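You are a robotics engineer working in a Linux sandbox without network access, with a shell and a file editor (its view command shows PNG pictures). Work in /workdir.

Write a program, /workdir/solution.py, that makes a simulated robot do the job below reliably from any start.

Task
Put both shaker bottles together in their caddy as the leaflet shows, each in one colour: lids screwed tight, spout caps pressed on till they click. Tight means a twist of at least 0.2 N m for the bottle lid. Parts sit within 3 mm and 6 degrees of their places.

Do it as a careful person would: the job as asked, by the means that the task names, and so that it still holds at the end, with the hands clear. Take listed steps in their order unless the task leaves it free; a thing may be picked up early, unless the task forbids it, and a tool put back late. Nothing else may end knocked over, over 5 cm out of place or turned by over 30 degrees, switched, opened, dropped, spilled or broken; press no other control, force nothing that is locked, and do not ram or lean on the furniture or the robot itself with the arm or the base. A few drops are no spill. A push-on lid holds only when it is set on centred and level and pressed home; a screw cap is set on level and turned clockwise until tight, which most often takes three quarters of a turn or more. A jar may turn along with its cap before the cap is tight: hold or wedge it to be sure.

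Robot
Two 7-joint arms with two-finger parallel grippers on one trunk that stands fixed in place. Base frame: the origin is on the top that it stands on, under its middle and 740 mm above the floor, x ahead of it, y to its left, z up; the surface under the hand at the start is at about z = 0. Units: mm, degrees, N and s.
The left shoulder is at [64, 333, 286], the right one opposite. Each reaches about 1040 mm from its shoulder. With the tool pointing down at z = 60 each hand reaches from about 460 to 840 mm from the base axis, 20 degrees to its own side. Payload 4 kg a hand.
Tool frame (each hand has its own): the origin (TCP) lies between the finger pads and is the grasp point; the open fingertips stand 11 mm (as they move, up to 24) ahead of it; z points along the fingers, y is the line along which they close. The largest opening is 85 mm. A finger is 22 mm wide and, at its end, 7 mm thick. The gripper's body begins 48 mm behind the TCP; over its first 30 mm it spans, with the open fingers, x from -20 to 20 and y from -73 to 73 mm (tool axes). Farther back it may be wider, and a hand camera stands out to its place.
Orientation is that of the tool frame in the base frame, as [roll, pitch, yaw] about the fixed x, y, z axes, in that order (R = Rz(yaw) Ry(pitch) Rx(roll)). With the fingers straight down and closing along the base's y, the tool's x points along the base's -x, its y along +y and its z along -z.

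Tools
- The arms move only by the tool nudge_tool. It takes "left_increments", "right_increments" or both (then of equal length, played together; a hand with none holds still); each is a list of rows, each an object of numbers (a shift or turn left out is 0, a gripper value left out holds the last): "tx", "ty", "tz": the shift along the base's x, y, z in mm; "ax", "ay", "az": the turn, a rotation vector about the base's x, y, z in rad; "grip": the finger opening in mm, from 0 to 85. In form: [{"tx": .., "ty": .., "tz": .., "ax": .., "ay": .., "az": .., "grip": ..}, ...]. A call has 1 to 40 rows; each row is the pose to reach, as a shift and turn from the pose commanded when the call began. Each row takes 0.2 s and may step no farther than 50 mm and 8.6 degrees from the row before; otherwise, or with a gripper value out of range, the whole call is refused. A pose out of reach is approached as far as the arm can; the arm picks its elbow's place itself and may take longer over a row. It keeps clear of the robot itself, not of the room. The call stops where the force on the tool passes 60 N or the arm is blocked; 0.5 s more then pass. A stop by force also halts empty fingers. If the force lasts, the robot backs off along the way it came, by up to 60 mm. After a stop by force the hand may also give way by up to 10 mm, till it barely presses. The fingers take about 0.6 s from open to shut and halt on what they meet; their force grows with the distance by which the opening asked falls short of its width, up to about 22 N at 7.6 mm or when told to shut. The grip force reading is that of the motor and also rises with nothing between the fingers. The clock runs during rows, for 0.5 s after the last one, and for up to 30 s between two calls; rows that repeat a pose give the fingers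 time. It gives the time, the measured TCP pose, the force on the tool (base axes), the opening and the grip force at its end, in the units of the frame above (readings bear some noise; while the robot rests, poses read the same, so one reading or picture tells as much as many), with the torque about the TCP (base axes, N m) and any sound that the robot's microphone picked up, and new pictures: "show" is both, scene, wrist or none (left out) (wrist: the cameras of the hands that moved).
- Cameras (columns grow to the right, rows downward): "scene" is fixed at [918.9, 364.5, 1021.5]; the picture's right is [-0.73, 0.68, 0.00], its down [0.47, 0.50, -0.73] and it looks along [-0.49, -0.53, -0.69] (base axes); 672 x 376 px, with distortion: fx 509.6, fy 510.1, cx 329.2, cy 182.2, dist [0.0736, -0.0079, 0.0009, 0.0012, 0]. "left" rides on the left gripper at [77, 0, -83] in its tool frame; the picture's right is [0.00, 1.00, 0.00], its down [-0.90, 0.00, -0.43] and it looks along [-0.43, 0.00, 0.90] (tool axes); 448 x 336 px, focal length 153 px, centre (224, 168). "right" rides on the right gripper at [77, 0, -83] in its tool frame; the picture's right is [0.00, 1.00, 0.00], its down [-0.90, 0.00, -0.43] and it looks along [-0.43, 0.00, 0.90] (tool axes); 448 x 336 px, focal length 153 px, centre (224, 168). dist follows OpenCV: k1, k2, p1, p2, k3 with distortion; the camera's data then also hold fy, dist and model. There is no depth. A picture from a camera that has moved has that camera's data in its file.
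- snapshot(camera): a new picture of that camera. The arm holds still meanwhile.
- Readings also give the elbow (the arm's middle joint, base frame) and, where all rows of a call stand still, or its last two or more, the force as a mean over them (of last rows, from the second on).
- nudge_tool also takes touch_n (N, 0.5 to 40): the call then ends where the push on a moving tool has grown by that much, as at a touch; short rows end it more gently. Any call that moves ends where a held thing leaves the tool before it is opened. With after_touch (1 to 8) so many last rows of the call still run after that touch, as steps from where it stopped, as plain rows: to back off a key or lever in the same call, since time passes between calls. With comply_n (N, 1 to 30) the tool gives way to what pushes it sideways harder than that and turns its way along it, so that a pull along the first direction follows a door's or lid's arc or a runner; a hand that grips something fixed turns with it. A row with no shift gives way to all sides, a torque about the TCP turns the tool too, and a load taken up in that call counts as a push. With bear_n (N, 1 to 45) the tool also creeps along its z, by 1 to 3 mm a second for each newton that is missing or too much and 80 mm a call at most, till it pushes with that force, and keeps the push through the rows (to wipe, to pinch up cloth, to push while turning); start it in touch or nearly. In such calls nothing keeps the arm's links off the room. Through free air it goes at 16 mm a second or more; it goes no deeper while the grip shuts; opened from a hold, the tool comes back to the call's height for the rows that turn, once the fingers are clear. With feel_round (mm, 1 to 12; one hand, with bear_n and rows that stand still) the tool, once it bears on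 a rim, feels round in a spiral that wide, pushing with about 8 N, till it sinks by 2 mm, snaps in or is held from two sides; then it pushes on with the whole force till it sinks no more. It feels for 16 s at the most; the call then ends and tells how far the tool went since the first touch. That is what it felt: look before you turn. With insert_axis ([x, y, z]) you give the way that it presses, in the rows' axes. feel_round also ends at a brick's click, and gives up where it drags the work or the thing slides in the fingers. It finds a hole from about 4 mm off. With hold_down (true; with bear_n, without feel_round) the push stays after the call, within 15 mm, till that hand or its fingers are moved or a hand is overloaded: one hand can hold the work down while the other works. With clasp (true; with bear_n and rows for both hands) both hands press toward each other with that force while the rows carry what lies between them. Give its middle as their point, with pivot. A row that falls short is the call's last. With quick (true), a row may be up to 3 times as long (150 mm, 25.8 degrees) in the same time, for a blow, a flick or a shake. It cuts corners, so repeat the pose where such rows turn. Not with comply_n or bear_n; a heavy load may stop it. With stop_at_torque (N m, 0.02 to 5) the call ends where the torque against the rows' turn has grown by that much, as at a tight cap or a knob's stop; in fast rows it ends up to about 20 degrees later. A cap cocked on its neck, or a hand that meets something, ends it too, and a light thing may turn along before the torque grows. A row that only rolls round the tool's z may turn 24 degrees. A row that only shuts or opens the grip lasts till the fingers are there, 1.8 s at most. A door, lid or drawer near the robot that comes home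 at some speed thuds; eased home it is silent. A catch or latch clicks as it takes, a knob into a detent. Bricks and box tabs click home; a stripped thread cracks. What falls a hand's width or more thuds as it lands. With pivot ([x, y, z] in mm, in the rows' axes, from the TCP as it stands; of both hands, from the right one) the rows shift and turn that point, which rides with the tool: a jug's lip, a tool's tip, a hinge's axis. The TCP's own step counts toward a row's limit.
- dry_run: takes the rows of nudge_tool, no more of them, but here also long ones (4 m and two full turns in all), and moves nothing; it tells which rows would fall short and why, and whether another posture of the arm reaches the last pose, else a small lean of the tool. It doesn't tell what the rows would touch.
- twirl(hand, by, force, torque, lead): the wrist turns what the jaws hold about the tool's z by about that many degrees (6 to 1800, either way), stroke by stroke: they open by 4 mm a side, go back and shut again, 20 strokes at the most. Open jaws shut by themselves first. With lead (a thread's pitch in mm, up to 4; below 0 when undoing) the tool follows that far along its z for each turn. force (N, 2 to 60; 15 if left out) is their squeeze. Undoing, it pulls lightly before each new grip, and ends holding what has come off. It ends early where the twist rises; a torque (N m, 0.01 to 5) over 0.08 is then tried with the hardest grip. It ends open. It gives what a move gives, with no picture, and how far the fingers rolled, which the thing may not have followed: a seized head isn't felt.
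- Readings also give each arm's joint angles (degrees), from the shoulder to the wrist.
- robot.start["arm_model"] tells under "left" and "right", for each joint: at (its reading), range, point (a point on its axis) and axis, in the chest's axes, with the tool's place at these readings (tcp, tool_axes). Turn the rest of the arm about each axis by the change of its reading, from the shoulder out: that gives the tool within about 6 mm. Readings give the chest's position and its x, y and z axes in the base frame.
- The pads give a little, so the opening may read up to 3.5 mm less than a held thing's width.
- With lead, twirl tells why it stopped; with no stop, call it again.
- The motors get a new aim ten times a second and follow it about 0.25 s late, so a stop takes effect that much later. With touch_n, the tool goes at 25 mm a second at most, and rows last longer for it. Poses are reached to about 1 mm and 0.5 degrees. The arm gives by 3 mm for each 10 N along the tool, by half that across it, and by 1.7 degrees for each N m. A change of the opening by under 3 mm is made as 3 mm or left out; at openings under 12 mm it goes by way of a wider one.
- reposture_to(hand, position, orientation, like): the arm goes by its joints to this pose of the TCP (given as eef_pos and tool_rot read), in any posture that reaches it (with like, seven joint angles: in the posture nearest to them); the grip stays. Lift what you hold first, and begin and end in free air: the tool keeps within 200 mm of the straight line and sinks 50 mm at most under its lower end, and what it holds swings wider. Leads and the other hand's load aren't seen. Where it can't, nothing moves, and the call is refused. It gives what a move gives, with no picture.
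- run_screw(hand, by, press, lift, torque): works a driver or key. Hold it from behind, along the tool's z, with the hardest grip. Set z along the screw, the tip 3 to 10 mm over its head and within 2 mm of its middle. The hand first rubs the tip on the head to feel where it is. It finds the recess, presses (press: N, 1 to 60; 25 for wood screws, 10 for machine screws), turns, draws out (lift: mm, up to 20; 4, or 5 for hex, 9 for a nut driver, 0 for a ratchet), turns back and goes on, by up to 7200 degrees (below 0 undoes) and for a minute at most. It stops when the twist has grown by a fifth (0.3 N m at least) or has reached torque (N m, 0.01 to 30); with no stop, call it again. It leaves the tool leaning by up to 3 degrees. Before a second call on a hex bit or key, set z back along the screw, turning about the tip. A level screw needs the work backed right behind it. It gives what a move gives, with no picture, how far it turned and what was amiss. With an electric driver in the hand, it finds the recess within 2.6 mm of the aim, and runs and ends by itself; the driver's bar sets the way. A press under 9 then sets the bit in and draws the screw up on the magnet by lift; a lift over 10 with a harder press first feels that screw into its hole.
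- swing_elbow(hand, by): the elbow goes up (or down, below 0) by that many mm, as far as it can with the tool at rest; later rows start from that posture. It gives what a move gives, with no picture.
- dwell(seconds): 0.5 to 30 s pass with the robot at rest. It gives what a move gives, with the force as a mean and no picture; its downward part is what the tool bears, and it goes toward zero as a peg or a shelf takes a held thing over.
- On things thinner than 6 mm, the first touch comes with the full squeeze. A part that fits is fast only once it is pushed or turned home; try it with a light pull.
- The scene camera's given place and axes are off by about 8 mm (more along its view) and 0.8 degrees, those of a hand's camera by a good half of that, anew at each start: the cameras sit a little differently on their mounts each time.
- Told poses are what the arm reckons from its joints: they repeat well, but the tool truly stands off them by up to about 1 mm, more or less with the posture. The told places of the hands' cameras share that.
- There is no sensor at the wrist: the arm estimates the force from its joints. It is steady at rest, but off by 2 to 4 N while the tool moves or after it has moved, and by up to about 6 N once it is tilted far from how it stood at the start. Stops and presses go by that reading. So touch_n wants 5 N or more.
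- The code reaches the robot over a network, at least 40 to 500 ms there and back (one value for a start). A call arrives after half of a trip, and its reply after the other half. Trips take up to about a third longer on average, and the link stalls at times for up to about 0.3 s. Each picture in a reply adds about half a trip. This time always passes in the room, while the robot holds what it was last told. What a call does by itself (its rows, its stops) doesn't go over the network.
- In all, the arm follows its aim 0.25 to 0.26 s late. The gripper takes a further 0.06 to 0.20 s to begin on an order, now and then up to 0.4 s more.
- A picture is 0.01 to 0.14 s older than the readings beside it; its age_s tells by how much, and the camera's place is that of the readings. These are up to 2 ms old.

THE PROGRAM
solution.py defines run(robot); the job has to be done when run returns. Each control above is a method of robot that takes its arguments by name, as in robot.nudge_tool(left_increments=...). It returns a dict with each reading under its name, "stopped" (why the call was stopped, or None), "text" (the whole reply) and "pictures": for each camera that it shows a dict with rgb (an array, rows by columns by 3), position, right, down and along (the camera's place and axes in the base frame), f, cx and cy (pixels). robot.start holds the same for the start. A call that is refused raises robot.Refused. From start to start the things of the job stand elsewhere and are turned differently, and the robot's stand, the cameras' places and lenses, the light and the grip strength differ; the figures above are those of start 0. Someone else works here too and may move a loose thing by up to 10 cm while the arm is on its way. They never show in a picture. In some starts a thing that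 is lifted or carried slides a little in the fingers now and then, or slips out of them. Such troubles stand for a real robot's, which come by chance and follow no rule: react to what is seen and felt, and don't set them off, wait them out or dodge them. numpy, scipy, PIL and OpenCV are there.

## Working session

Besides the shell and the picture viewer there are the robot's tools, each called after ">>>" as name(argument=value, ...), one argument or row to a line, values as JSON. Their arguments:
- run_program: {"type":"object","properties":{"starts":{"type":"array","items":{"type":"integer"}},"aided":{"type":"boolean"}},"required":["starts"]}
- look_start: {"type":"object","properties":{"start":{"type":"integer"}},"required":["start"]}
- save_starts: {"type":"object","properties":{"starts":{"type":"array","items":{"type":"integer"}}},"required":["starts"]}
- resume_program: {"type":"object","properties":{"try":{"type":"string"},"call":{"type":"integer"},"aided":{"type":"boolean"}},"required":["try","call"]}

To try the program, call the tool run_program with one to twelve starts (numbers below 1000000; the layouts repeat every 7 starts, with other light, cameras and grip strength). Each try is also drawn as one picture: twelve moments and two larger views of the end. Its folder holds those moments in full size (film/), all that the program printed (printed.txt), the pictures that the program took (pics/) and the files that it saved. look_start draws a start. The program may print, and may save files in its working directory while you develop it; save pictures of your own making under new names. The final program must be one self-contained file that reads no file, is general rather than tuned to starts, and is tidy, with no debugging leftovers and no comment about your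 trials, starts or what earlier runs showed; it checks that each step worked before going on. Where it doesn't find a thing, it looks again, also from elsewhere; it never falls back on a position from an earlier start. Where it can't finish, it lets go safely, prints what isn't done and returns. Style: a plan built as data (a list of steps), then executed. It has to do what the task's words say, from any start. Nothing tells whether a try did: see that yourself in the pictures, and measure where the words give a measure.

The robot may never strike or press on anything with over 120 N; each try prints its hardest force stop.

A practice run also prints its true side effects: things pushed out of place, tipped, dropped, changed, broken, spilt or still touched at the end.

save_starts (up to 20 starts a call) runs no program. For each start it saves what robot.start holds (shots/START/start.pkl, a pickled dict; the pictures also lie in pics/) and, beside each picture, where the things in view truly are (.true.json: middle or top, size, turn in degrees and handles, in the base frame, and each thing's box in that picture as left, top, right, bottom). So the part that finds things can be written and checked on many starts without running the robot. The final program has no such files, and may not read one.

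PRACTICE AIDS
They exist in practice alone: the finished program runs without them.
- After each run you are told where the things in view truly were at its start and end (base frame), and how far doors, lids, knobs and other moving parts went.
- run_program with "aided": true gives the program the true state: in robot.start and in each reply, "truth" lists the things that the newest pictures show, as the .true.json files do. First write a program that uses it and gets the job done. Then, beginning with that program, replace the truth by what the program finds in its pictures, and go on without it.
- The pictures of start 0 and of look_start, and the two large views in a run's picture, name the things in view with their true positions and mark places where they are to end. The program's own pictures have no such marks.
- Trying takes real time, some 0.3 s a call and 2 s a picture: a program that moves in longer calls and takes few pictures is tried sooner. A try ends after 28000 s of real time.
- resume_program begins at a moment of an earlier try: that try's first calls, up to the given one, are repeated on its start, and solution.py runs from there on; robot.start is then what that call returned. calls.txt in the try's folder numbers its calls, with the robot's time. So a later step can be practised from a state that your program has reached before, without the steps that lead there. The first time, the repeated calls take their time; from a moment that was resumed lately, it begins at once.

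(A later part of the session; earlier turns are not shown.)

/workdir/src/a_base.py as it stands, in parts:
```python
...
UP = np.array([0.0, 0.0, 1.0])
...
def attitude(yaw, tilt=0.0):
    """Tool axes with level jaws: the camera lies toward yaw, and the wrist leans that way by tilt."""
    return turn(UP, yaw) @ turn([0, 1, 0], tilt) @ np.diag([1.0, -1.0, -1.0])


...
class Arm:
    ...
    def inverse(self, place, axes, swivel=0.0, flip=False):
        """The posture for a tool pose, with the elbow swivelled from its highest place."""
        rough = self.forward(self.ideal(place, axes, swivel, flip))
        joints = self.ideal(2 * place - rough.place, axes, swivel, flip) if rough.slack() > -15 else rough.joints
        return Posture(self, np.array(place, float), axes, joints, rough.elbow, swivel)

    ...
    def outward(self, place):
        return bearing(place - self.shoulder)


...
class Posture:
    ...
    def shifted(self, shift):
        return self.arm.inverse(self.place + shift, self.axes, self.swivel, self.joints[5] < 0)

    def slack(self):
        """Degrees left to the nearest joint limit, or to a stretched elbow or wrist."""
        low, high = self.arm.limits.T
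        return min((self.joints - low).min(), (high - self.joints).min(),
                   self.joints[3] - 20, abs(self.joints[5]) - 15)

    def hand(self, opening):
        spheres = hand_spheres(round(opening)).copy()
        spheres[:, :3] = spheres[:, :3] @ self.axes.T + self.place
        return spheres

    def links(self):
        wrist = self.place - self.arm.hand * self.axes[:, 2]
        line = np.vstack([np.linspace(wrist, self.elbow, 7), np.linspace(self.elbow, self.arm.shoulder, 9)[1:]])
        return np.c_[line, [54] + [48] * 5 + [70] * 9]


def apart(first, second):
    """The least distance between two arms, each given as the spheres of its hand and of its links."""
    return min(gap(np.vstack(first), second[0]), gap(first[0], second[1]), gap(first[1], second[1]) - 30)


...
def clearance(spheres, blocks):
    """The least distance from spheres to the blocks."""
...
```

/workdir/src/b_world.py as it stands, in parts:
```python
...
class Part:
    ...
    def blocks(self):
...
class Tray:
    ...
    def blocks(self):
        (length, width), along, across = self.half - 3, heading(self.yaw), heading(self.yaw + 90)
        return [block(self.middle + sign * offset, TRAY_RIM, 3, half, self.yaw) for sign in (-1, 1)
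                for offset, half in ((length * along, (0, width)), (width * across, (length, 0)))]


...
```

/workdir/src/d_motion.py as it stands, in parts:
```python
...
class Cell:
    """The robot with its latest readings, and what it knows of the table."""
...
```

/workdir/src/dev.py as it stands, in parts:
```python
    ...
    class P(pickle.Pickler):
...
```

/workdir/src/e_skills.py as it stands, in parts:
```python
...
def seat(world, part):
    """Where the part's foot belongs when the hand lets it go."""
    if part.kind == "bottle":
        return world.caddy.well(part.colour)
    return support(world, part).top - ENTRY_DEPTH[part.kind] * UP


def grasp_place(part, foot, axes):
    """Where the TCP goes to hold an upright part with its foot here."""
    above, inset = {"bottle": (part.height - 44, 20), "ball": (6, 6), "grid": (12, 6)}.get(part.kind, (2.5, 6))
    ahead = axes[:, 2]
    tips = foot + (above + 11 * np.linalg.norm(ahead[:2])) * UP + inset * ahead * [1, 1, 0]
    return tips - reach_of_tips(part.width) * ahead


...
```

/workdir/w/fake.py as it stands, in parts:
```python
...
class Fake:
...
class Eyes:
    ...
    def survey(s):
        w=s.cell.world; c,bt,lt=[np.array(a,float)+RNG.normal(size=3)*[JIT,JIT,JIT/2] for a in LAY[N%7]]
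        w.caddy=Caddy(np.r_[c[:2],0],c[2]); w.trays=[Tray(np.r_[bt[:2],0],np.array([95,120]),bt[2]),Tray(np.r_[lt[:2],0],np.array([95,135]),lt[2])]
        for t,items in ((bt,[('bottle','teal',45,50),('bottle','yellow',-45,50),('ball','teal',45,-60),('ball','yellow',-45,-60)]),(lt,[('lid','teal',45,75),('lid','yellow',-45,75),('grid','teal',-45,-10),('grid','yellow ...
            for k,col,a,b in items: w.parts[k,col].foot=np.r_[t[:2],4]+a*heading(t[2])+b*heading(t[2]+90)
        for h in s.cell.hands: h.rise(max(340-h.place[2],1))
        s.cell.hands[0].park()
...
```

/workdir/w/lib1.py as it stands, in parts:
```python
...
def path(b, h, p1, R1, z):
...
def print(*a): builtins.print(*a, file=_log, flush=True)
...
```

```bash
cd /workdir && cut -c1-200 runs/010_start21/log.txt | grep -v "caddy\|159.0, 37\|lid tray\|212.0, -357" | sed -n '28,200p'; tail -20 runs/010_start21/printed.txt; grep -v "^left t\|caddy" runs/013_start21/log.txt | cut -c1-160 | tail -40
```

```text
left t 170.1 [199.3, -259.6, 119.3] [-179.7, -0.1, -166.9] F [-0.9, 3.4, 15.1] T [-0.2, -0.19, -0.04] w 52.8 gf 21.7 q [93.5, 52.6, 37.0, 66.5, -30.7, 69.9, 109.4] None
   >> ["left joints allow a turn about the tool's z of: [110.0, -140.0]"]
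   T shaker bottle [198.0, -260.0, 58.0] 51.0 yaw -177.0 tilt 0 [10.0, 106.0] {}
   T bottle lid [198.0, -260.0, 114.0] 53.0 yaw 165.0 tilt 0 [97.0, 132.0] {}
left t 172.7 [199.1, -259.4, 119.5] [-179.7, -0.2, -166.8] F [-1.6, 1.8, 2.3] T [-0.22, -0.21, -0.08] w 66.5 gf 0.1 q [93.4, 52.5, 36.8, 66.6, -30.6, 69.9, 109.3] None
  !! left stopped None err 10.0
left t 175.0 [197.9, -258.0, 109.5] [-180.0, -0.1, -77.0] F [-0.5, 1.8, 1.8] T [-0.25, 0.02, -0.07] w 66.5 gf 0.1 q [101.6, 59.5, 58.5, 67.9, -49.0, 76.8, 29.6] None
left t 176.0 [199.3, -257.8, 123.2] [-179.8, 0.0, -76.6] F [-0.8, 1.3, 0.8] T [-0.1, -0.08, 0.0] w 66.5 gf 0.1 q [101.4, 58.6, 58.7, 66.8, -47.9, 78.3, 28.4] None
left t 177.8 [199.0, -257.8, 122.9] [-179.7, 0.1, -76.6] F [-1.1, 1.3, 1.0] T [-0.04, -0.13, -0.02] w 52.8 gf 22.0 q [101.5, 58.6, 58.8, 66.7, -47.9, 78.3, 28.3] None
left t 182.8 [199.5, -259.2, 118.0] [-179.4, 0.0, -166.8] F [-0.2, 3.5, 14.1] T [-0.11, 0.16, -0.06] w 52.8 gf 21.4 q [92.7, 52.0, 34.9, 67.0, -29.0, 68.7, 108.5] None
   >> ["left joints allow a turn about the tool's z of: [110.0, -150.0]"]
   T shaker bottle [199.0, -259.0, 58.0] 51.0 yaw -178.0 tilt 0 [10.0, 106.0] {}
   T bottle lid [199.0, -259.0, 113.0] 53.0 yaw 76.0 tilt 0 [96.0, 131.0] {}
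left t 185.2 [199.5, -259.1, 118.1] [-179.5, -0.1, -166.9] F [-0.2, 1.6, 1.3] T [-0.19, 0.07, -0.08] w 66.5 gf 0.1 q [92.6, 52.0, 34.7, 67.0, -28.9, 68.7, 108.4] None
  !! left stopped None err 9.0
left t 187.5 [197.9, -258.0, 109.2] [-179.7, 0.0, -76.7] F [-1.8, 1.9, 0.9] T [-0.44, -0.16, -0.09] w 66.5 gf 0.0 q [103.2, 61.8, 64.0, 67.7, -53.3, 79.6, 31.2] None
left t 188.5 [199.1, -257.9, 121.6] [179.9, -0.3, -76.9] F [-0.2, 0.1, -0.9] T [-0.07, 0.06, -0.19] w 66.5 gf 0.0 q [102.9, 60.6, 63.9, 67.4, -52.7, 80.3, 31.2] None
left t 190.1 [199.0, -257.9, 121.2] [179.9, -0.3, -76.9] F [-0.1, 0.3, -0.5] T [-0.09, 0.07, -0.19] w 52.8 gf 21.9 q [102.9, 60.6, 63.9, 67.3, -52.7, 80.4, 31.2] None
left t 195.1 [198.7, -259.4, 98.8] [-179.9, -0.3, -166.8] F [-2.3, 5.5, 19.6] T [0.12, 0.17, -0.02] w 50.8 gf 18.6 q [94.9, 54.9, 40.4, 67.6, -35.0, 69.1, 112.0] None
   >> ["left joints allow a turn about the tool's z of: [110.0, -130.0]"]
   T shaker bottle [199.0, -259.0, 58.0] 51.0 yaw 161.0 tilt 0 [10.0, 106.0] {}
   T bottle lid [199.0, -259.0, 113.0] 53.0 yaw -2.0 tilt 0 [95.0, 130.0] {}
left t 197.5 [198.6, -259.2, 98.9] [179.9, -0.2, -166.8] F [0.2, 1.4, 3.1] T [-0.06, 0.2, -0.1] w 66.5 gf 0.1 q [94.8, 55.0, 40.2, 67.4, -34.7, 69.2, 111.8] None
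  !! left stopped None err 10.7
left t 200.0 [198.7, -257.5, 88.3] [179.9, -0.3, -76.8] F [-1.3, 2.7, 2.5] T [-0.38, -0.13, 0.09] w 66.5 gf 0.1 q [102.8, 62.7, 62.2, 69.4, -54.1, 76.8, 32.3] None
left t 200.9 [198.9, -258.0, 122.2] [-179.7, 0.0, -77.0] F [-1.3, 0.5, 1.2] T [-0.05, -0.09, -0.05] w 66.5 gf 0.1 q [102.9, 60.7, 64.0, 66.9, -52.3, 80.7, 30.8] None
left t 202.7 [198.5, -258.1, 122.2] [-179.8, 0.1, -76.9] F [-0.8, 0.4, 1.4] T [-0.07, -0.08, -0.06] w 51.1 gf 22.1 q [102.9, 60.7, 63.9, 66.7, -52.2, 80.8, 30.7] None
left t 207.7 [199.4, -259.5, 117.3] [-179.4, -0.2, -167.0] F [-3.2, 6.6, 20.1] T [-0.15, -0.16, 0.01] w 51.1 gf 21.4 q [95.1, 53.4, 40.8, 67.2, -34.1, 70.3, 111.6] None
   >> ["left joints allow a turn about the tool's z of: [110.0, -120.0]"]
   T shaker bottle [199.0, -259.0, 58.0] 51.0 yaw 160.0 tilt 0 [10.0, 106.0] {}
   T bottle lid [199.0, -260.0, 112.0] 53.0 yaw -92.0 tilt 0 [94.0, 129.0] {}
left t 210.2 [199.5, -259.2, 117.5] [-179.5, -0.2, -167.0] F [-1.3, 2.6, 2.4] T [-0.45, -0.22, -0.04] w 65.5 gf 0.1 q [95.0, 53.3, 40.5, 67.2, -33.9, 70.3, 111.5] None
  !! left stopped None err 11.0
left t 212.4 [198.7, -258.7, 106.4] [180.0, 0.0, -76.7] F [-0.7, 1.1, 1.5] T [-0.04, -0.02, -0.12] w 65.5 gf 0.2 q [102.7, 61.6, 62.8, 67.7, -52.8, 79.0, 31.0] None
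left t 213.4 [198.0, -257.0, 121.4] [-179.6, -0.2, -76.9] F [-0.2, 2.0, 1.7] T [-0.28, 0.04, -0.03] w 65.5 gf 0.2 q [103.1, 60.2, 63.2, 67.5, -51.6, 79.7, 30.6] None
left t 215.0 [198.2, -257.1, 121.4] [-179.6, -0.2, -76.9] F [-0.6, 2.1, 1.6] T [-0.3, -0.01, -0.02] w 51.1 gf 21.5 q [103.1, 60.2, 63.2, 67.5, -51.6, 79.8, 30.6] None
left t 220.0 [199.1, -259.4, 82.5] [-179.1, -0.2, -166.7] F [-4.3, 6.6, 30.3] T [-0.01, -0.26, 0.12] w 51.4 gf 20.9 q [94.6, 55.3, 38.7, 69.7, -34.7, 65.4, 112.2] None
   >> ["left joints allow a turn about the tool's z of: [110.0, -130.0]"]
   T shaker bottle [199.0, -259.0, 58.0] 51.0 yaw 88.0 tilt 0 [10.0, 106.0] {}
   T bottle lid [199.0, -259.0, 111.0] 53.0 yaw 180.0 tilt 0 [94.0, 129.0] {}
left t 222.7 [199.0, -259.3, 82.7] [-179.1, -0.2, -166.8] F [-1.1, 1.2, 2.8] T [-0.22, -0.08, -0.07] w 66.1 gf 0.1 q [94.5, 55.1, 38.3, 69.7, -34.3, 65.3, 112.1] None
left t 225.0 [198.6, -260.9, 80.8] [-179.8, -1.0, -77.5] F [-2.5, 3.8, 25.3] T [-0.16, 0.0, -0.12] w 66.1 gf 0.1 q [103.1, 63.0, 61.5, 70.1, -54.2, 74.8, 32.9] None
  !! left stopped None err 17.4
left t 226.0 [198.3, -255.1, 104.8] [179.6, 0.1, -77.2] F [-1.1, 2.2, 0.0] T [-0.28, -0.13, -0.05] w 66.1 gf 0.1 q [102.4, 60.8, 61.3, 68.7, -51.9, 77.9, 31.7] None
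left t 227.8 [198.2, -255.2, 104.9] [179.6, 0.1, -77.3] F [-1.1, 2.2, 0.5] T [-0.27, -0.15, -0.06] w 51.1 gf 21.8 q [102.4, 60.8, 61.3, 68.7, -51.9, 77.9, 31.7] None
left t 232.8 [199.8, -259.3, 83.1] [-179.4, -0.6, -166.9] F [0.1, 6.6, 29.3] T [-0.37, 0.33, -0.02] w 51.1 gf 20.9 q [93.8, 55.1, 37.5, 69.2, -33.9, 65.7, 111.9] None
   >> ["left joints allow a turn about the tool's z of: [110.0, -130.0]"]
   T shaker bottle [198.0, -260.0, 58.0] 51.0 yaw 89.0 tilt 1 [9.0, 106.0] {}
   T bottle lid [197.0, -260.0, 111.0] 53.0 yaw 179.0 tilt 1 [93.0, 130.0] {}
left t 235.2 [199.6, -259.1, 82.7] [-179.5, -0.6, -167.0] F [0.4, 1.1, 3.0] T [-0.19, 0.2, -0.01] w 66.1 gf 0.0 q [93.5, 55.1, 37.0, 69.1, -33.5, 65.7, 111.8] None
left t 237.4 [197.6, -259.1, 80.7] [179.7, -1.0, -77.3] F [-3.5, 5.3, 26.6] T [-0.23, -0.3, -0.17] w 66.1 gf 0.1 q [103.3, 63.2, 62.3, 70.5, -55.3, 75.5, 33.6] None
  !! left stopped None err 20.5
left t 238.6 [196.2, -254.0, 102.0] [179.1, 0.6, -77.1] F [-1.1, 2.8, 2.9] T [-0.55, -0.14, -0.18] w 66.1 gf 0.1 q [102.3, 61.5, 62.0, 68.4, -52.9, 79.0, 31.9] None
left t 240.2 [196.3, -254.1, 102.5] [179.0, 0.6, -77.1] F [-1.1, 3.0, 2.9] T [-0.57, -0.12, -0.17] w 51.4 gf 22.0 q [102.3, 61.4, 62.0, 68.4, -52.9, 79.1, 32.0] None
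left t 245.2 [200.6, -259.0, 83.6] [-179.6, -0.1, -166.7] F [2.3, 2.0, 30.1] T [-0.31, 0.26, 0.15] w 51.1 gf 21.7 q [94.5, 55.6, 39.0, 68.8, -34.7, 66.5, 112.0] None
   >> ["left joints allow a turn about the tool's z of: [110.0, 0.0]"]
   T shaker bottle [197.0, -260.0, 58.0] 51.0 yaw 88.0 tilt 1 [10.0, 107.0] {}
   T bottle lid [196.0, -260.0, 112.0] 53.0 yaw 179.0 tilt 1 [94.0, 130.0] {}
left t 247.8 [200.2, -258.8, 83.9] [-179.8, -0.2, -166.8] F [-1.4, 1.6, 3.1] T [-0.19, -0.17, -0.14] w 66.1 gf 0.1 q [94.2, 55.5, 38.5, 68.7, -34.2, 66.5, 111.8] None
  !! left stopped None err 5.0
left t 250.0 [196.7, -257.6, 80.8] [179.2, -0.6, -77.3] F [-2.8, 3.2, 27.1] T [-0.2, -0.36, -0.22] w 66.1 gf 0.1 q [103.7, 64.4, 65.1, 70.5, -57.9, 77.7, 34.8] None
  !! left stopped None err 18.8
left t 251.2 [196.6, -253.6, 103.8] [179.8, 0.9, -76.6] F [0.3, 0.7, 0.5] T [0.0, 0.11, -0.01] w 66.1 gf 0.0 q [102.6, 61.6, 62.4, 68.1, -52.4, 79.3, 30.9] None
left t 252.8 [196.8, -253.6, 103.8] [179.8, 0.9, -76.6] F [0.4, 0.8, 0.8] T [0.02, 0.09, 0.0] w 51.4 gf 21.3 q [102.6, 61.6, 62.3, 68.0, -52.4, 79.3, 30.9] None
      R [0.0, -3.2, -0.7] [0.21, 0.0, -0.5] None
      R [-0.5, -2.8, -0.5] [0.2, -0.02, -0.44] None
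      R [-1.9, -2.4, 0.0] [0.15, -0.04, -0.27] None
   T shaker bottle [210.0, -357.0, 68.0] 58.0 yaw 149.0 tilt 0 [10.0, 126.0] {}
   T shaker bottle [198.0, -259.0, 58.0] 51.0 yaw -171.0 tilt 0 [10.0, 106.0] {}
   T bottle lid [159.0, 37.0, 22.0] 60.0 yaw 87.0 tilt 0 [4.0, 39.0] {}
   T bottle lid [198.0, -259.0, 113.0] 53.0 yaw 9.0 tilt 0 [95.0, 131.0] {}
   T bottle lid tray [232.0, -12.0, 8.0] 190.0 yaw 87.0 tilt 0 [0.0, 16.0] {}
      R [-0.2, -2.5, 0.6] [0.11, -0.23, -0.26] None
      R [0.4, -2.3, 0.2] [0.06, -0.12, -0.1] None
      R [-1.0, -2.6, 1.1] [0.11, -0.19, -0.04] None
   T shaker bottle [210.0, -357.0, 68.0] 58.0 yaw 149.0 tilt 0 [10.0, 126.0] {}
   T shaker bottle [198.0, -259.0, 58.0] 51.0 yaw -171.0 tilt 0 [10.0, 106.0] {}
   T bottle lid [159.0, 37.0, 22.0] 60.0 yaw 87.0 tilt 0 [4.0, 39.0] {}
   T bottle lid [198.0, -259.0, 112.0] 53.0 yaw -46.0 tilt 0 [95.0, 130.0] {}
   T bottle lid tray [232.0, -12.0, 8.0] 190.0 yaw 87.0 tilt 0 [0.0, 16.0] {}
      R [-1.3, -1.2, 0.3] [0.03, -0.28, -0.06] None
      R [-1.3, -1.8, 1.5] [0.09, -0.32, -0.47] None
      R [-0.5, -4.1, 0.8] [0.06, -0.28, -0.71] None
   T shaker bottle [210.0, -357.0, 68.0] 58.0 yaw 149.0 tilt 0 [10.0, 126.0] {}
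   T shaker bottle [199.0, -259.0, 58.0] 51.0 yaw -172.0 tilt 0 [10.0, 106.0] {}
   T bottle lid [159.0, 37.0, 22.0] 60.0 yaw 87.0 tilt 0 [4.0, 39.0] {}
   T bottle lid [199.0, -258.0, 112.0] 53.0 yaw -93.0 tilt 0 [94.0, 129.0] {}
   T bottle lid tray [232.0, -12.0, 8.0] 190.0 yaw 87.0 tilt 0 [0.0, 16.0] {}
      R [-0.6, -3.2, 0.5] [0.04, -0.25, -0.74] None
      R [-0.4, -3.1, 1.4] [-0.01, -0.34, -0.12] None
      R [-1.0, -4.0, -0.3] [0.2, -0.21, -0.66] None
   T shaker bottle [210.0, -357.0, 68.0] 58.0 yaw 149.0 tilt 0 [10.0, 126.0] {}
   T shaker bottle [199.0, -259.0, 58.0] 51.0 yaw -172.0 tilt 0 [10.0, 106.0] {}
   T bottle lid [159.0, 37.0, 22.0] 60.0 yaw 87.0 tilt 0 [4.0, 39.0] {}
   T bottle lid [199.0, -259.0, 112.0] 53.0 yaw -93.0 tilt 0 [94.0, 129.0] {}
   T bottle lid tray [232.0, -12.0, 8.0] 190.0 yaw 87.0 tilt 0 [0.0, 16.0] {}
      R [-2.5, -2.6, 0.2] [0.17, -0.17, -0.75] None
      R [-1.5, 0.0, 0.3] [0.04, -0.21, -0.08] None
      R [-2.0, -3.9, 0.8] [0.21, -0.37, -0.61] None
   T shaker bottle [210.0, -357.0, 68.0] 58.0 yaw 149.0 tilt 0 [10.0, 126.0] {}
   T shaker bottle [198.0, -259.0, 58.0] 51.0 yaw -172.0 tilt 0 [10.0, 106.0] {}
   T bottle lid [159.0, 37.0, 22.0] 60.0 yaw 87.0 tilt 0 [4.0, 39.0] {}
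   T bottle lid [198.0, -259.0, 112.0] 53.0 yaw -93.0 tilt 0 [94.0, 129.0] {}
   T bottle lid tray [232.0, -12.0, 8.0] 190.0 yaw 87.0 tilt 0 [0.0, 16.0] {}
```

```bash
cd /workdir && cat > w/h1.py <<'EOF'
import sys; sys.argv=['x']; sys.path.insert(0,'w')
import fake; from fake import *
def setup(N,J=0):
    fake.N=N; fake.JIT=J; fake.RNG=np.random.default_rng(N); f=Fake(N); cell=Cell(f); cell.eyes.survey(); w=cell.world
    for k in ('bottle','ball','grid','lid'):
        for c in ('yellow','teal'):
            p=w.parts[k,c]; p.foot=seat(w,p); p.fitted=True
    return cell
if __name__=='__main__':
  for N in range(7):
    cell=setup(N); w=cell.world; L,R=cell.hands
    for col in ('yellow','teal'):
      b,lid=w.parts['bottle',col],w.parts['lid',col]
      room=w.room([p for p in w.parts.values() if p.colour==col and p.fitted])
      out=[]
      for yaw,tilt,short,drop,sw in product(range(-40,61,10),(52,58,64),(0,8),(40,48),(-60,-45,-30,0,30,45,60)):
        A=attitude(yaw,tilt); P=R.arm.inverse(b.top-drop*UP-short*A[:,2],A,sw)
        if P.slack()<5: continue
        d=room(np.vstack([P.hand(b.width+20),P.links()[:9]]))
        own=clearance(P.hand(b.width+20),np.array(b.blocks()+lid.blocks()))
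        if d<0: continue
        best=(-99,)
        for ty,tt in product(range(-75,76,15),(0,)):
            sweep=[L.arm.inverse(grasp_place(lid,b.top-12*UP,a),a) for a in (attitude(ty+30*e,tt) for e in (1,0,-1))]
            body=[np.vstack(s) for s in zip(*[(i.hand(lid.width+12),i.links()) for i in sweep])]
            best=max(best,(apart((P.hand(b.width),P.links()),body),ty,round(min(s.slack() for s in sweep)),round(sweep[1].joints[3])))
        out.append((round(min(d,best[0],own+5),1),round(d),round(own),round(best[0]),best[1:],yaw,tilt,short,drop,sw))
      out.sort(reverse=True); print(N,col,b.foot); [print('    ',o) for o in out[:3]]
EOF
time python w/h1.py | sed 's/np.float64//g'
```

```text
0 yellow [ 198. -258.   10.]
     ((4.4), 4, 9, 7, (0, 46, 66), 0, 58, 8, 48, -60)
     ((4.3), 12, 9, 4, (15, 46, 66), 10, 58, 8, 48, -60)
     ((4.2), 4, 9, 6, (15, 46, 66), 10, 64, 0, 48, -60)
0 teal [ 212. -358.   10.]
     ((8.8), 30, 9, 9, (-45, 2, 22), -40, 64, 8, 48, -60)
     ((6.5), 30, 9, 6, (-30, 2, 22), -40, 64, 8, 48, -45)
     ((6.4), 33, 9, 6, (-30, 2, 22), -30, 58, 8, 48, -60)
1 yellow [ 195. -274.   10.]
     ((0.6), 1, 9, 7, (0, 41, 61), 0, 58, 8, 48, -60)
     ((0.1), 0, 9, 2, (0, 41, 61), 0, 52, 8, 48, -60)
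     ((-0.2), 1, 9, 0, (0, 41, 61), 0, 58, 8, 40, -60)
1 teal [ 217. -372.   10.]
     ((8.8), 24, 9, 9, (-45, -20, 0), -40, 64, 8, 48, -60)
     ((6.5), 24, 9, 6, (-30, -20, 0), -40, 64, 8, 48, -45)
     ((6.4), 25, 9, 6, (-30, -20, 0), -30, 58, 8, 48, -60)
2 yellow [ 202. -427.   10.]
     ((1.2), 8, 9, 1, (-45, -20, 0), -40, 58, 0, 48, -60)
     ((0.2), 5, 9, 0, (-30, -20, 0), -40, 58, 8, 48, -60)
     ((-1.0), 9, 9, -1, (-30, -20, 0), -40, 58, 8, 40, -60)
2 teal [ 208. -327.   10.]
     ((-33.5), 0, 4, -34, (75, -3, 40), 20, 52, 0, 40, -60)
     ((-34.7), 12, 4, -35, (75, -3, 40), 30, 52, 0, 48, 60)
     ((-34.8), 0, 4, -35, (60, 8, 40), 20, 52, 0, 40, 60)
3 yellow [ 192. -342.   10.]
     ((-13.4), 4, 9, -13, (30, 16, 36), 30, 64, 0, 48, 60)
     ((-14.8), 6, 9, -15, (45, 16, 36), 30, 64, 8, 48, 60)
     ((-16.7), 4, 9, -17, (45, 16, 36), 30, 64, 0, 40, 60)
3 teal [ 252. -422.   10.]
     ((3.4), 19, 9, 3, (-45, -20, 0), -40, 58, 8, 48, -60)
     ((1.5), 24, 9, 2, (-30, -20, 0), -30, 52, 8, 48, -60)
     ((1.4), 22, 8, 1, (-45, -20, 0), -40, 58, 0, 48, -45)
4 yellow [ 187. -303.   10.]
     ((-9.8), 8, 9, -10, (30, 33, 53), 30, 58, 0, 48, 60)
     ((-10.1), 2, 7, -10, (0, 33, 53), 0, 52, 0, 40, -60)
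     ((-10.2), 3, 9, -10, (15, 33, 53), 0, 52, 8, 40, -60)
4 teal [ 203. -401.   10.]
     ((4.6), 26, 9, 5, (-30, -20, 0), -40, 64, 0, 48, -60)
     ((4.4), 30, 9, 4, (-30, -20, 0), -40, 64, 8, 48, -60)
     ((3.4), 33, 9, 3, (-45, -20, 0), -40, 58, 8, 48, -60)
5 yellow [ 204. -270.   10.]
     ((3.0), 10, 9, 3, (15, 42, 62), 10, 58, 8, 48, -60)
     ((2.0), 2, 9, 10, (0, 42, 62), 0, 64, 8, 48, -60)
     ((2.0), 2, 9, 3, (0, 42, 62), 0, 64, 8, 40, -60)
5 teal [ 224. -368.   10.]
     ((10.1), 30, 9, 10, (-30, -14, 6), -30, 64, 8, 48, -60)
     ((8.8), 30, 9, 9, (-45, -14, 6), -40, 64, 8, 48, -45)
     ((8.8), 30, 9, 9, (-45, -14, 6), -40, 64, 8, 48, -60)
6 yellow [ 211. -302.   10.]
     ((4.3), 12, 9, 4, (-15, 31, 51), -10, 58, 8, 48, -60)
     ((4.3), 5, 9, 4, (-15, 31, 51), -20, 58, 8, 48, -60)
     ((2.0), 2, 9, 7, (-15, 31, 51), -20, 64, 0, 48, -60)
6 teal [ 189. -400.   10.]
     ((-1.8), 31, 9, -2, (-45, -20, 0), -40, 52, 8, 48, -60)
     ((-3.1), 31, 9, -3, (-30, -20, 0), -40, 58, 8, 40, -60)
     ((-3.1), 31, 9, -3, (-45, -20, 0), -40, 52, 8, 40, -60)
real	1m41.307s
user	1m41.237s
sys	0m0.083s
```

```bash
cd /workdir && cat > w/h2.py <<'EOF'
from h1 import *
cell=setup(1); w=cell.world; L,R=cell.hands
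print(R.arm.limits, R.arm.upper, R.arm.fore, R.arm.hand)
col='yellow'; b,lid=w.parts['bottle',col],w.parts['lid',col]
room=w.room([p for p in w.parts.values() if p.colour==col and p.fitted])
print('outward',R.arm.outward(b.foot), np.linalg.norm((b.foot-R.arm.shoulder)[:2]))
for tilt in (-30,-22,-15,-8,0,10,18,25):
    print('tilt',tilt)
    for yaw in range(-180,180,15):
        A=attitude(yaw,tilt); P=R.arm.inverse(grasp_place(lid,b.top-12*UP,A),A)
        d=room(P.hand(65))
        if P.slack()>-5 and d>-15: print('   yaw',yaw,'slack',round(P.slack()),'room',round(d),P.joints, 'up70', round(P.shifted(70*UP).slack()))
EOF
cd w && python h2.py
```

```text
[[-175.  175.]
 [-126.  126.]
 [-175.  175.]
 [   2.  145.]
 [-175.  175.]
 [-117.  117.]
 [-175.  175.]] 420.8026973106375 314.4476646743264 309.5001615508528
outward 22.45025489758122 146.19863162172842
tilt -30
   yaw -180 slack 0 room 5 [ 10.  24.  -0. 131.  -6.  55. 175.] up70 2
   yaw -165 slack -3 room 14 [ 18.  24.  -0. 130.  -2.  56. 178.] up70 -3
   yaw -150 slack -3 room 23 [  26.   24.   -0.  130.    2.   56. -178.] up70 -2
   yaw -135 slack 1 room 34 [  34.   24.    0.  131.    7.   55. -174.] up70 3
   yaw -120 slack 4 room 40 [  42.   23.   -0.  133.   11.   53. -171.] up70 7
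   yaw -105 slack 7 room 49 [  50.   22.   -0.  136.   16.   51. -168.] up70 12
   yaw -90 slack 6 room 41 [  58.   20.   -0.  139.   21.   49. -165.] up70 12
   yaw -75 slack 2 room 30 [  66.   18.   -0.  143.   26.   46. -164.] up70 8
   yaw -60 slack -3 room 22 [  74.   16.   -0.  148.   32.   42. -163.] up70 4
   yaw 105 slack -3 room 8 [-30.  16.  -0. 148. -32.  42. 163.] up70 4
   yaw 120 slack 2 room 9 [-22.  18.  -0. 143. -26.  46. 164.] up70 8
   yaw 135 slack 6 room 15 [-13.  20.  -0. 139. -20.  49. 166.] up70 12
   yaw 150 slack 7 room 4 [ -5.  22.  -0. 136. -15.  51. 168.] up70 12
   yaw 165 slack 4 room -1 [  2.  23.  -0. 133. -11.  54. 171.] up70 7
tilt -22
   yaw -180 slack 2 room 5 [ 12.  17.  -0. 137.  -6.  48. 173.] up70 4
   yaw -165 slack -3 room 13 [ 19.  17.  -0. 136.  -2.  48. 178.] up70 -2
   yaw -150 slack -2 room 20 [  26.   17.   -0.  136.    2.   48. -177.] up70 -2
   yaw -135 slack 2 room 31 [  32.   17.   -0.  137.    6.   48. -173.] up70 5
   yaw -120 slack 7 room 40 [  39.   16.   -0.  138.   11.   47. -168.] up70 11
   yaw -105 slack 5 room 49 [  46.   15.   -0.  140.   15.   45. -163.] up70 11
   yaw -90 slack 2 room 37 [  52.   14.    0.  143.   20.   43. -159.] up70 9
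   yaw -75 slack -2 room 29 [  59.   12.   -0.  147.   25.   40. -155.] up70 6
   yaw 120 slack -2 room 21 [-14.  12.  -0. 147. -25.  40. 156.] up70 6
   yaw 135 slack 2 room 21 [ -8.  14.  -0. 143. -19.  43. 160.] up70 9
   yaw 150 slack 5 room 9 [ -1.  15.  -0. 140. -15.  45. 164.] up70 11
   yaw 165 slack 7 room 3 [  5.  16.  -0. 138. -10.  47. 168.] up70 10
tilt -15
   yaw -180 slack 3 room 6 [ 14.  12.  -0. 142.  -5.  41. 171.] up70 6
   yaw -165 slack -2 room 12 [ 19.  12.  -0. 141.  -2.  42. 177.] up70 -1
   yaw -150 slack -2 room 17 [  25.   12.   -0.  141.    2.   42. -177.] up70 -1
   yaw -135 slack 3 room 22 [  30.   12.   -0.  142.    6.   41. -170.] up70 7
   yaw -120 slack 2 room 32 [  36.   11.   -0.  143.    9.   40. -164.] up70 10
   yaw -105 slack 1 room 41 [  41.   10.    0.  144.   13.   39. -157.] up70 8
   yaw -90 slack -2 room 34 [  46.    8.   -0.  147.   17.   37. -151.] up70 7
   yaw -75 slack -4 room 26 [  50.    7.   -0.  149.   22.   35. -144.] up70 5
   yaw 120 slack -4 room 26 [ -6.   7.  -0. 149. -21.  35. 145.] up70 5
   yaw 135 slack -2 room 26 [ -1.   8.  -0. 147. -17.  37. 151.] up70 7
   yaw 150 slack 1 room 14 [  3.  10.  -0. 144. -13.  39. 158.] up70 8
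   yaw 165 slack 2 room 6 [  9.  11.  -0. 143.  -9.  40. 164.] up70 10
tilt -8
   yaw -180 slack -2 room 7 [ 17.   6.  -0. 147.  -4.  35. 167.] up70 7
   yaw -165 slack -1 room 2 [ 20.   7.  -0. 146.  -1.  35. 176.] up70 0
   yaw -150 slack -1 room 2 [  24.    7.   -0.  146.    1.   35. -175.] up70 1
   yaw -135 slack -2 room 10 [  27.    6.   -0.  147.    4.   35. -166.] up70 7
   yaw -120 slack -2 room 24 [  31.    6.   -0.  147.    7.   34. -157.] up70 6
   yaw -105 slack -3 room 27 [  34.    5.   -0.  148.   10.   33. -147.] up70 6
   yaw -90 slack -5 room 30 [  36.    4.   -0.  150.   12.   32. -137.] up70 5
   yaw 135 slack -5 room 30 [  8.   4.  -0. 150. -12.  32. 138.] up70 5
   yaw 150 slack -3 room 18 [ 10.   5.  -0. 148. -10.  33. 148.] up70 6
   yaw 165 slack -2 room 10 [ 13.   6.   0. 147.  -7.  34. 157.] up70 6
tilt 0
tilt 10
   yaw -45 slack -4 room 30 [  5.   5.  -0. 149. -14.  33. -38.] up70 5
   yaw -30 slack -2 room 17 [  8.   6.   0. 147. -11.  35. -29.] up70 6
   yaw -15 slack -1 room 9 [ 12.   7.   0. 146.  -8.  36. -20.] up70 7
   yaw 0 slack 0 room 7 [ 16.   8.  -0. 145.  -5.  37. -12.] up70 8
   yaw 15 slack 0 room 11 [ 20.   8.   0. 145.  -1.  37.  -4.] up70 8
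   yaw 30 slack 0 room 14 [ 24.   8.  -0. 145.   2.  37.   4.] up70 8
   yaw 45 slack 0 room 23 [ 28.   8.  -0. 145.   5.  37.  13.] up70 8
   yaw 60 slack -1 room 35 [ 32.   7.  -0. 146.   8.  36.  21.] up70 7
   yaw 75 slack -2 room 41 [ 36.   6.   0. 147.  11.  35.  30.] up70 6
   yaw 90 slack -4 room 31 [ 39.   5.   0. 149.  14.  33.  38.] up70 5
tilt 18
   yaw -60 slack -3 room 14 [-10.   9.  -0. 148. -23.  37. -30.] up70 5
   yaw -45 slack 0 room 24 [ -4.  11.  -0. 145. -18.  40. -25.] up70 8
   yaw -30 slack 2 room 12 [  1.  12.  -0. 143. -14.  42. -19.] up70 10
   yaw -15 slack 4 room 5 [  7.  13.  -0. 141. -10.  43. -14.] up70 11
   yaw 0 slack 5 room 6 [ 13.  14.  -0. 140.  -6.  44.  -8.] up70 13
   yaw 15 slack 6 room 12 [ 19.  14.  -0. 139.  -2.  45.  -3.] up70 13
   yaw 30 slack 6 room 18 [ 25.  14.  -0. 139.   2.  45.   3.] up70 13
   yaw 45 slack 5 room 29 [ 31.  14.  -0. 140.   6.  44.   9.] up70 13
   yaw 60 slack 4 room 40 [ 37.  13.  -0. 141.  10.  43.  14.] up70 11
   yaw 75 slack 2 room 46 [ 43.  12.  -0. 143.  14.  42.  20.] up70 10
   yaw 90 slack 0 room 35 [ 49.  11.  -0. 145.  19.  40.  25.] up70 8
   yaw 105 slack -3 room 27 [ 54.   9.  -0. 148.  23.  37.  31.] up70 5
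tilt 25
   yaw -75 slack -5 room -4 [-24.  12.  -0. 150. -31.  39. -23.] up70 3
   yaw -60 slack 0 room 9 [-17.  14.  -0. 145. -25.  42. -21.] up70 7
   yaw -45 slack 3 room 19 [-10.  16.  -0. 142. -20.  45. -18.] up70 10
   yaw -30 slack 6 room 7 [ -3.  18.  -0. 139. -15.  47. -14.] up70 13
   yaw -15 slack 9 room 2 [  4.  19.  -0. 136. -11.  49. -11.] up70 15
   yaw 0 slack 10 room 5 [ 11.  20.  -0. 135.  -6.  51.  -6.] up70 16
   yaw 15 slack 11 room 13 [ 19.  20.  -0. 134.  -2.  51.  -2.] up70 17
   yaw 30 slack 11 room 21 [ 26.  20.  -0. 134.   2.  51.   2.] up70 17
   yaw 45 slack 10 room 33 [ 33.  19.  -0. 135.   6.  51.   7.] up70 16
   yaw 60 slack 9 room 40 [ 40.  19.  -0. 136.  11.  49.  11.] up70 15
   yaw 75 slack 6 room 49 [ 47.  18.  -0. 139.  15.  47.  15.] up70 13
   yaw 90 slack 3 room 39 [ 55.  16.  -0. 142.  20.  45.  18.] up70 10
   yaw 105 slack 0 room 29 [ 62.  14.  -0. 145.  26.  42.  21.] up70 7
   yaw 120 slack -5 room 21 [ 69.  12.  -0. 150.  32.  39.  23.] up70 3
```

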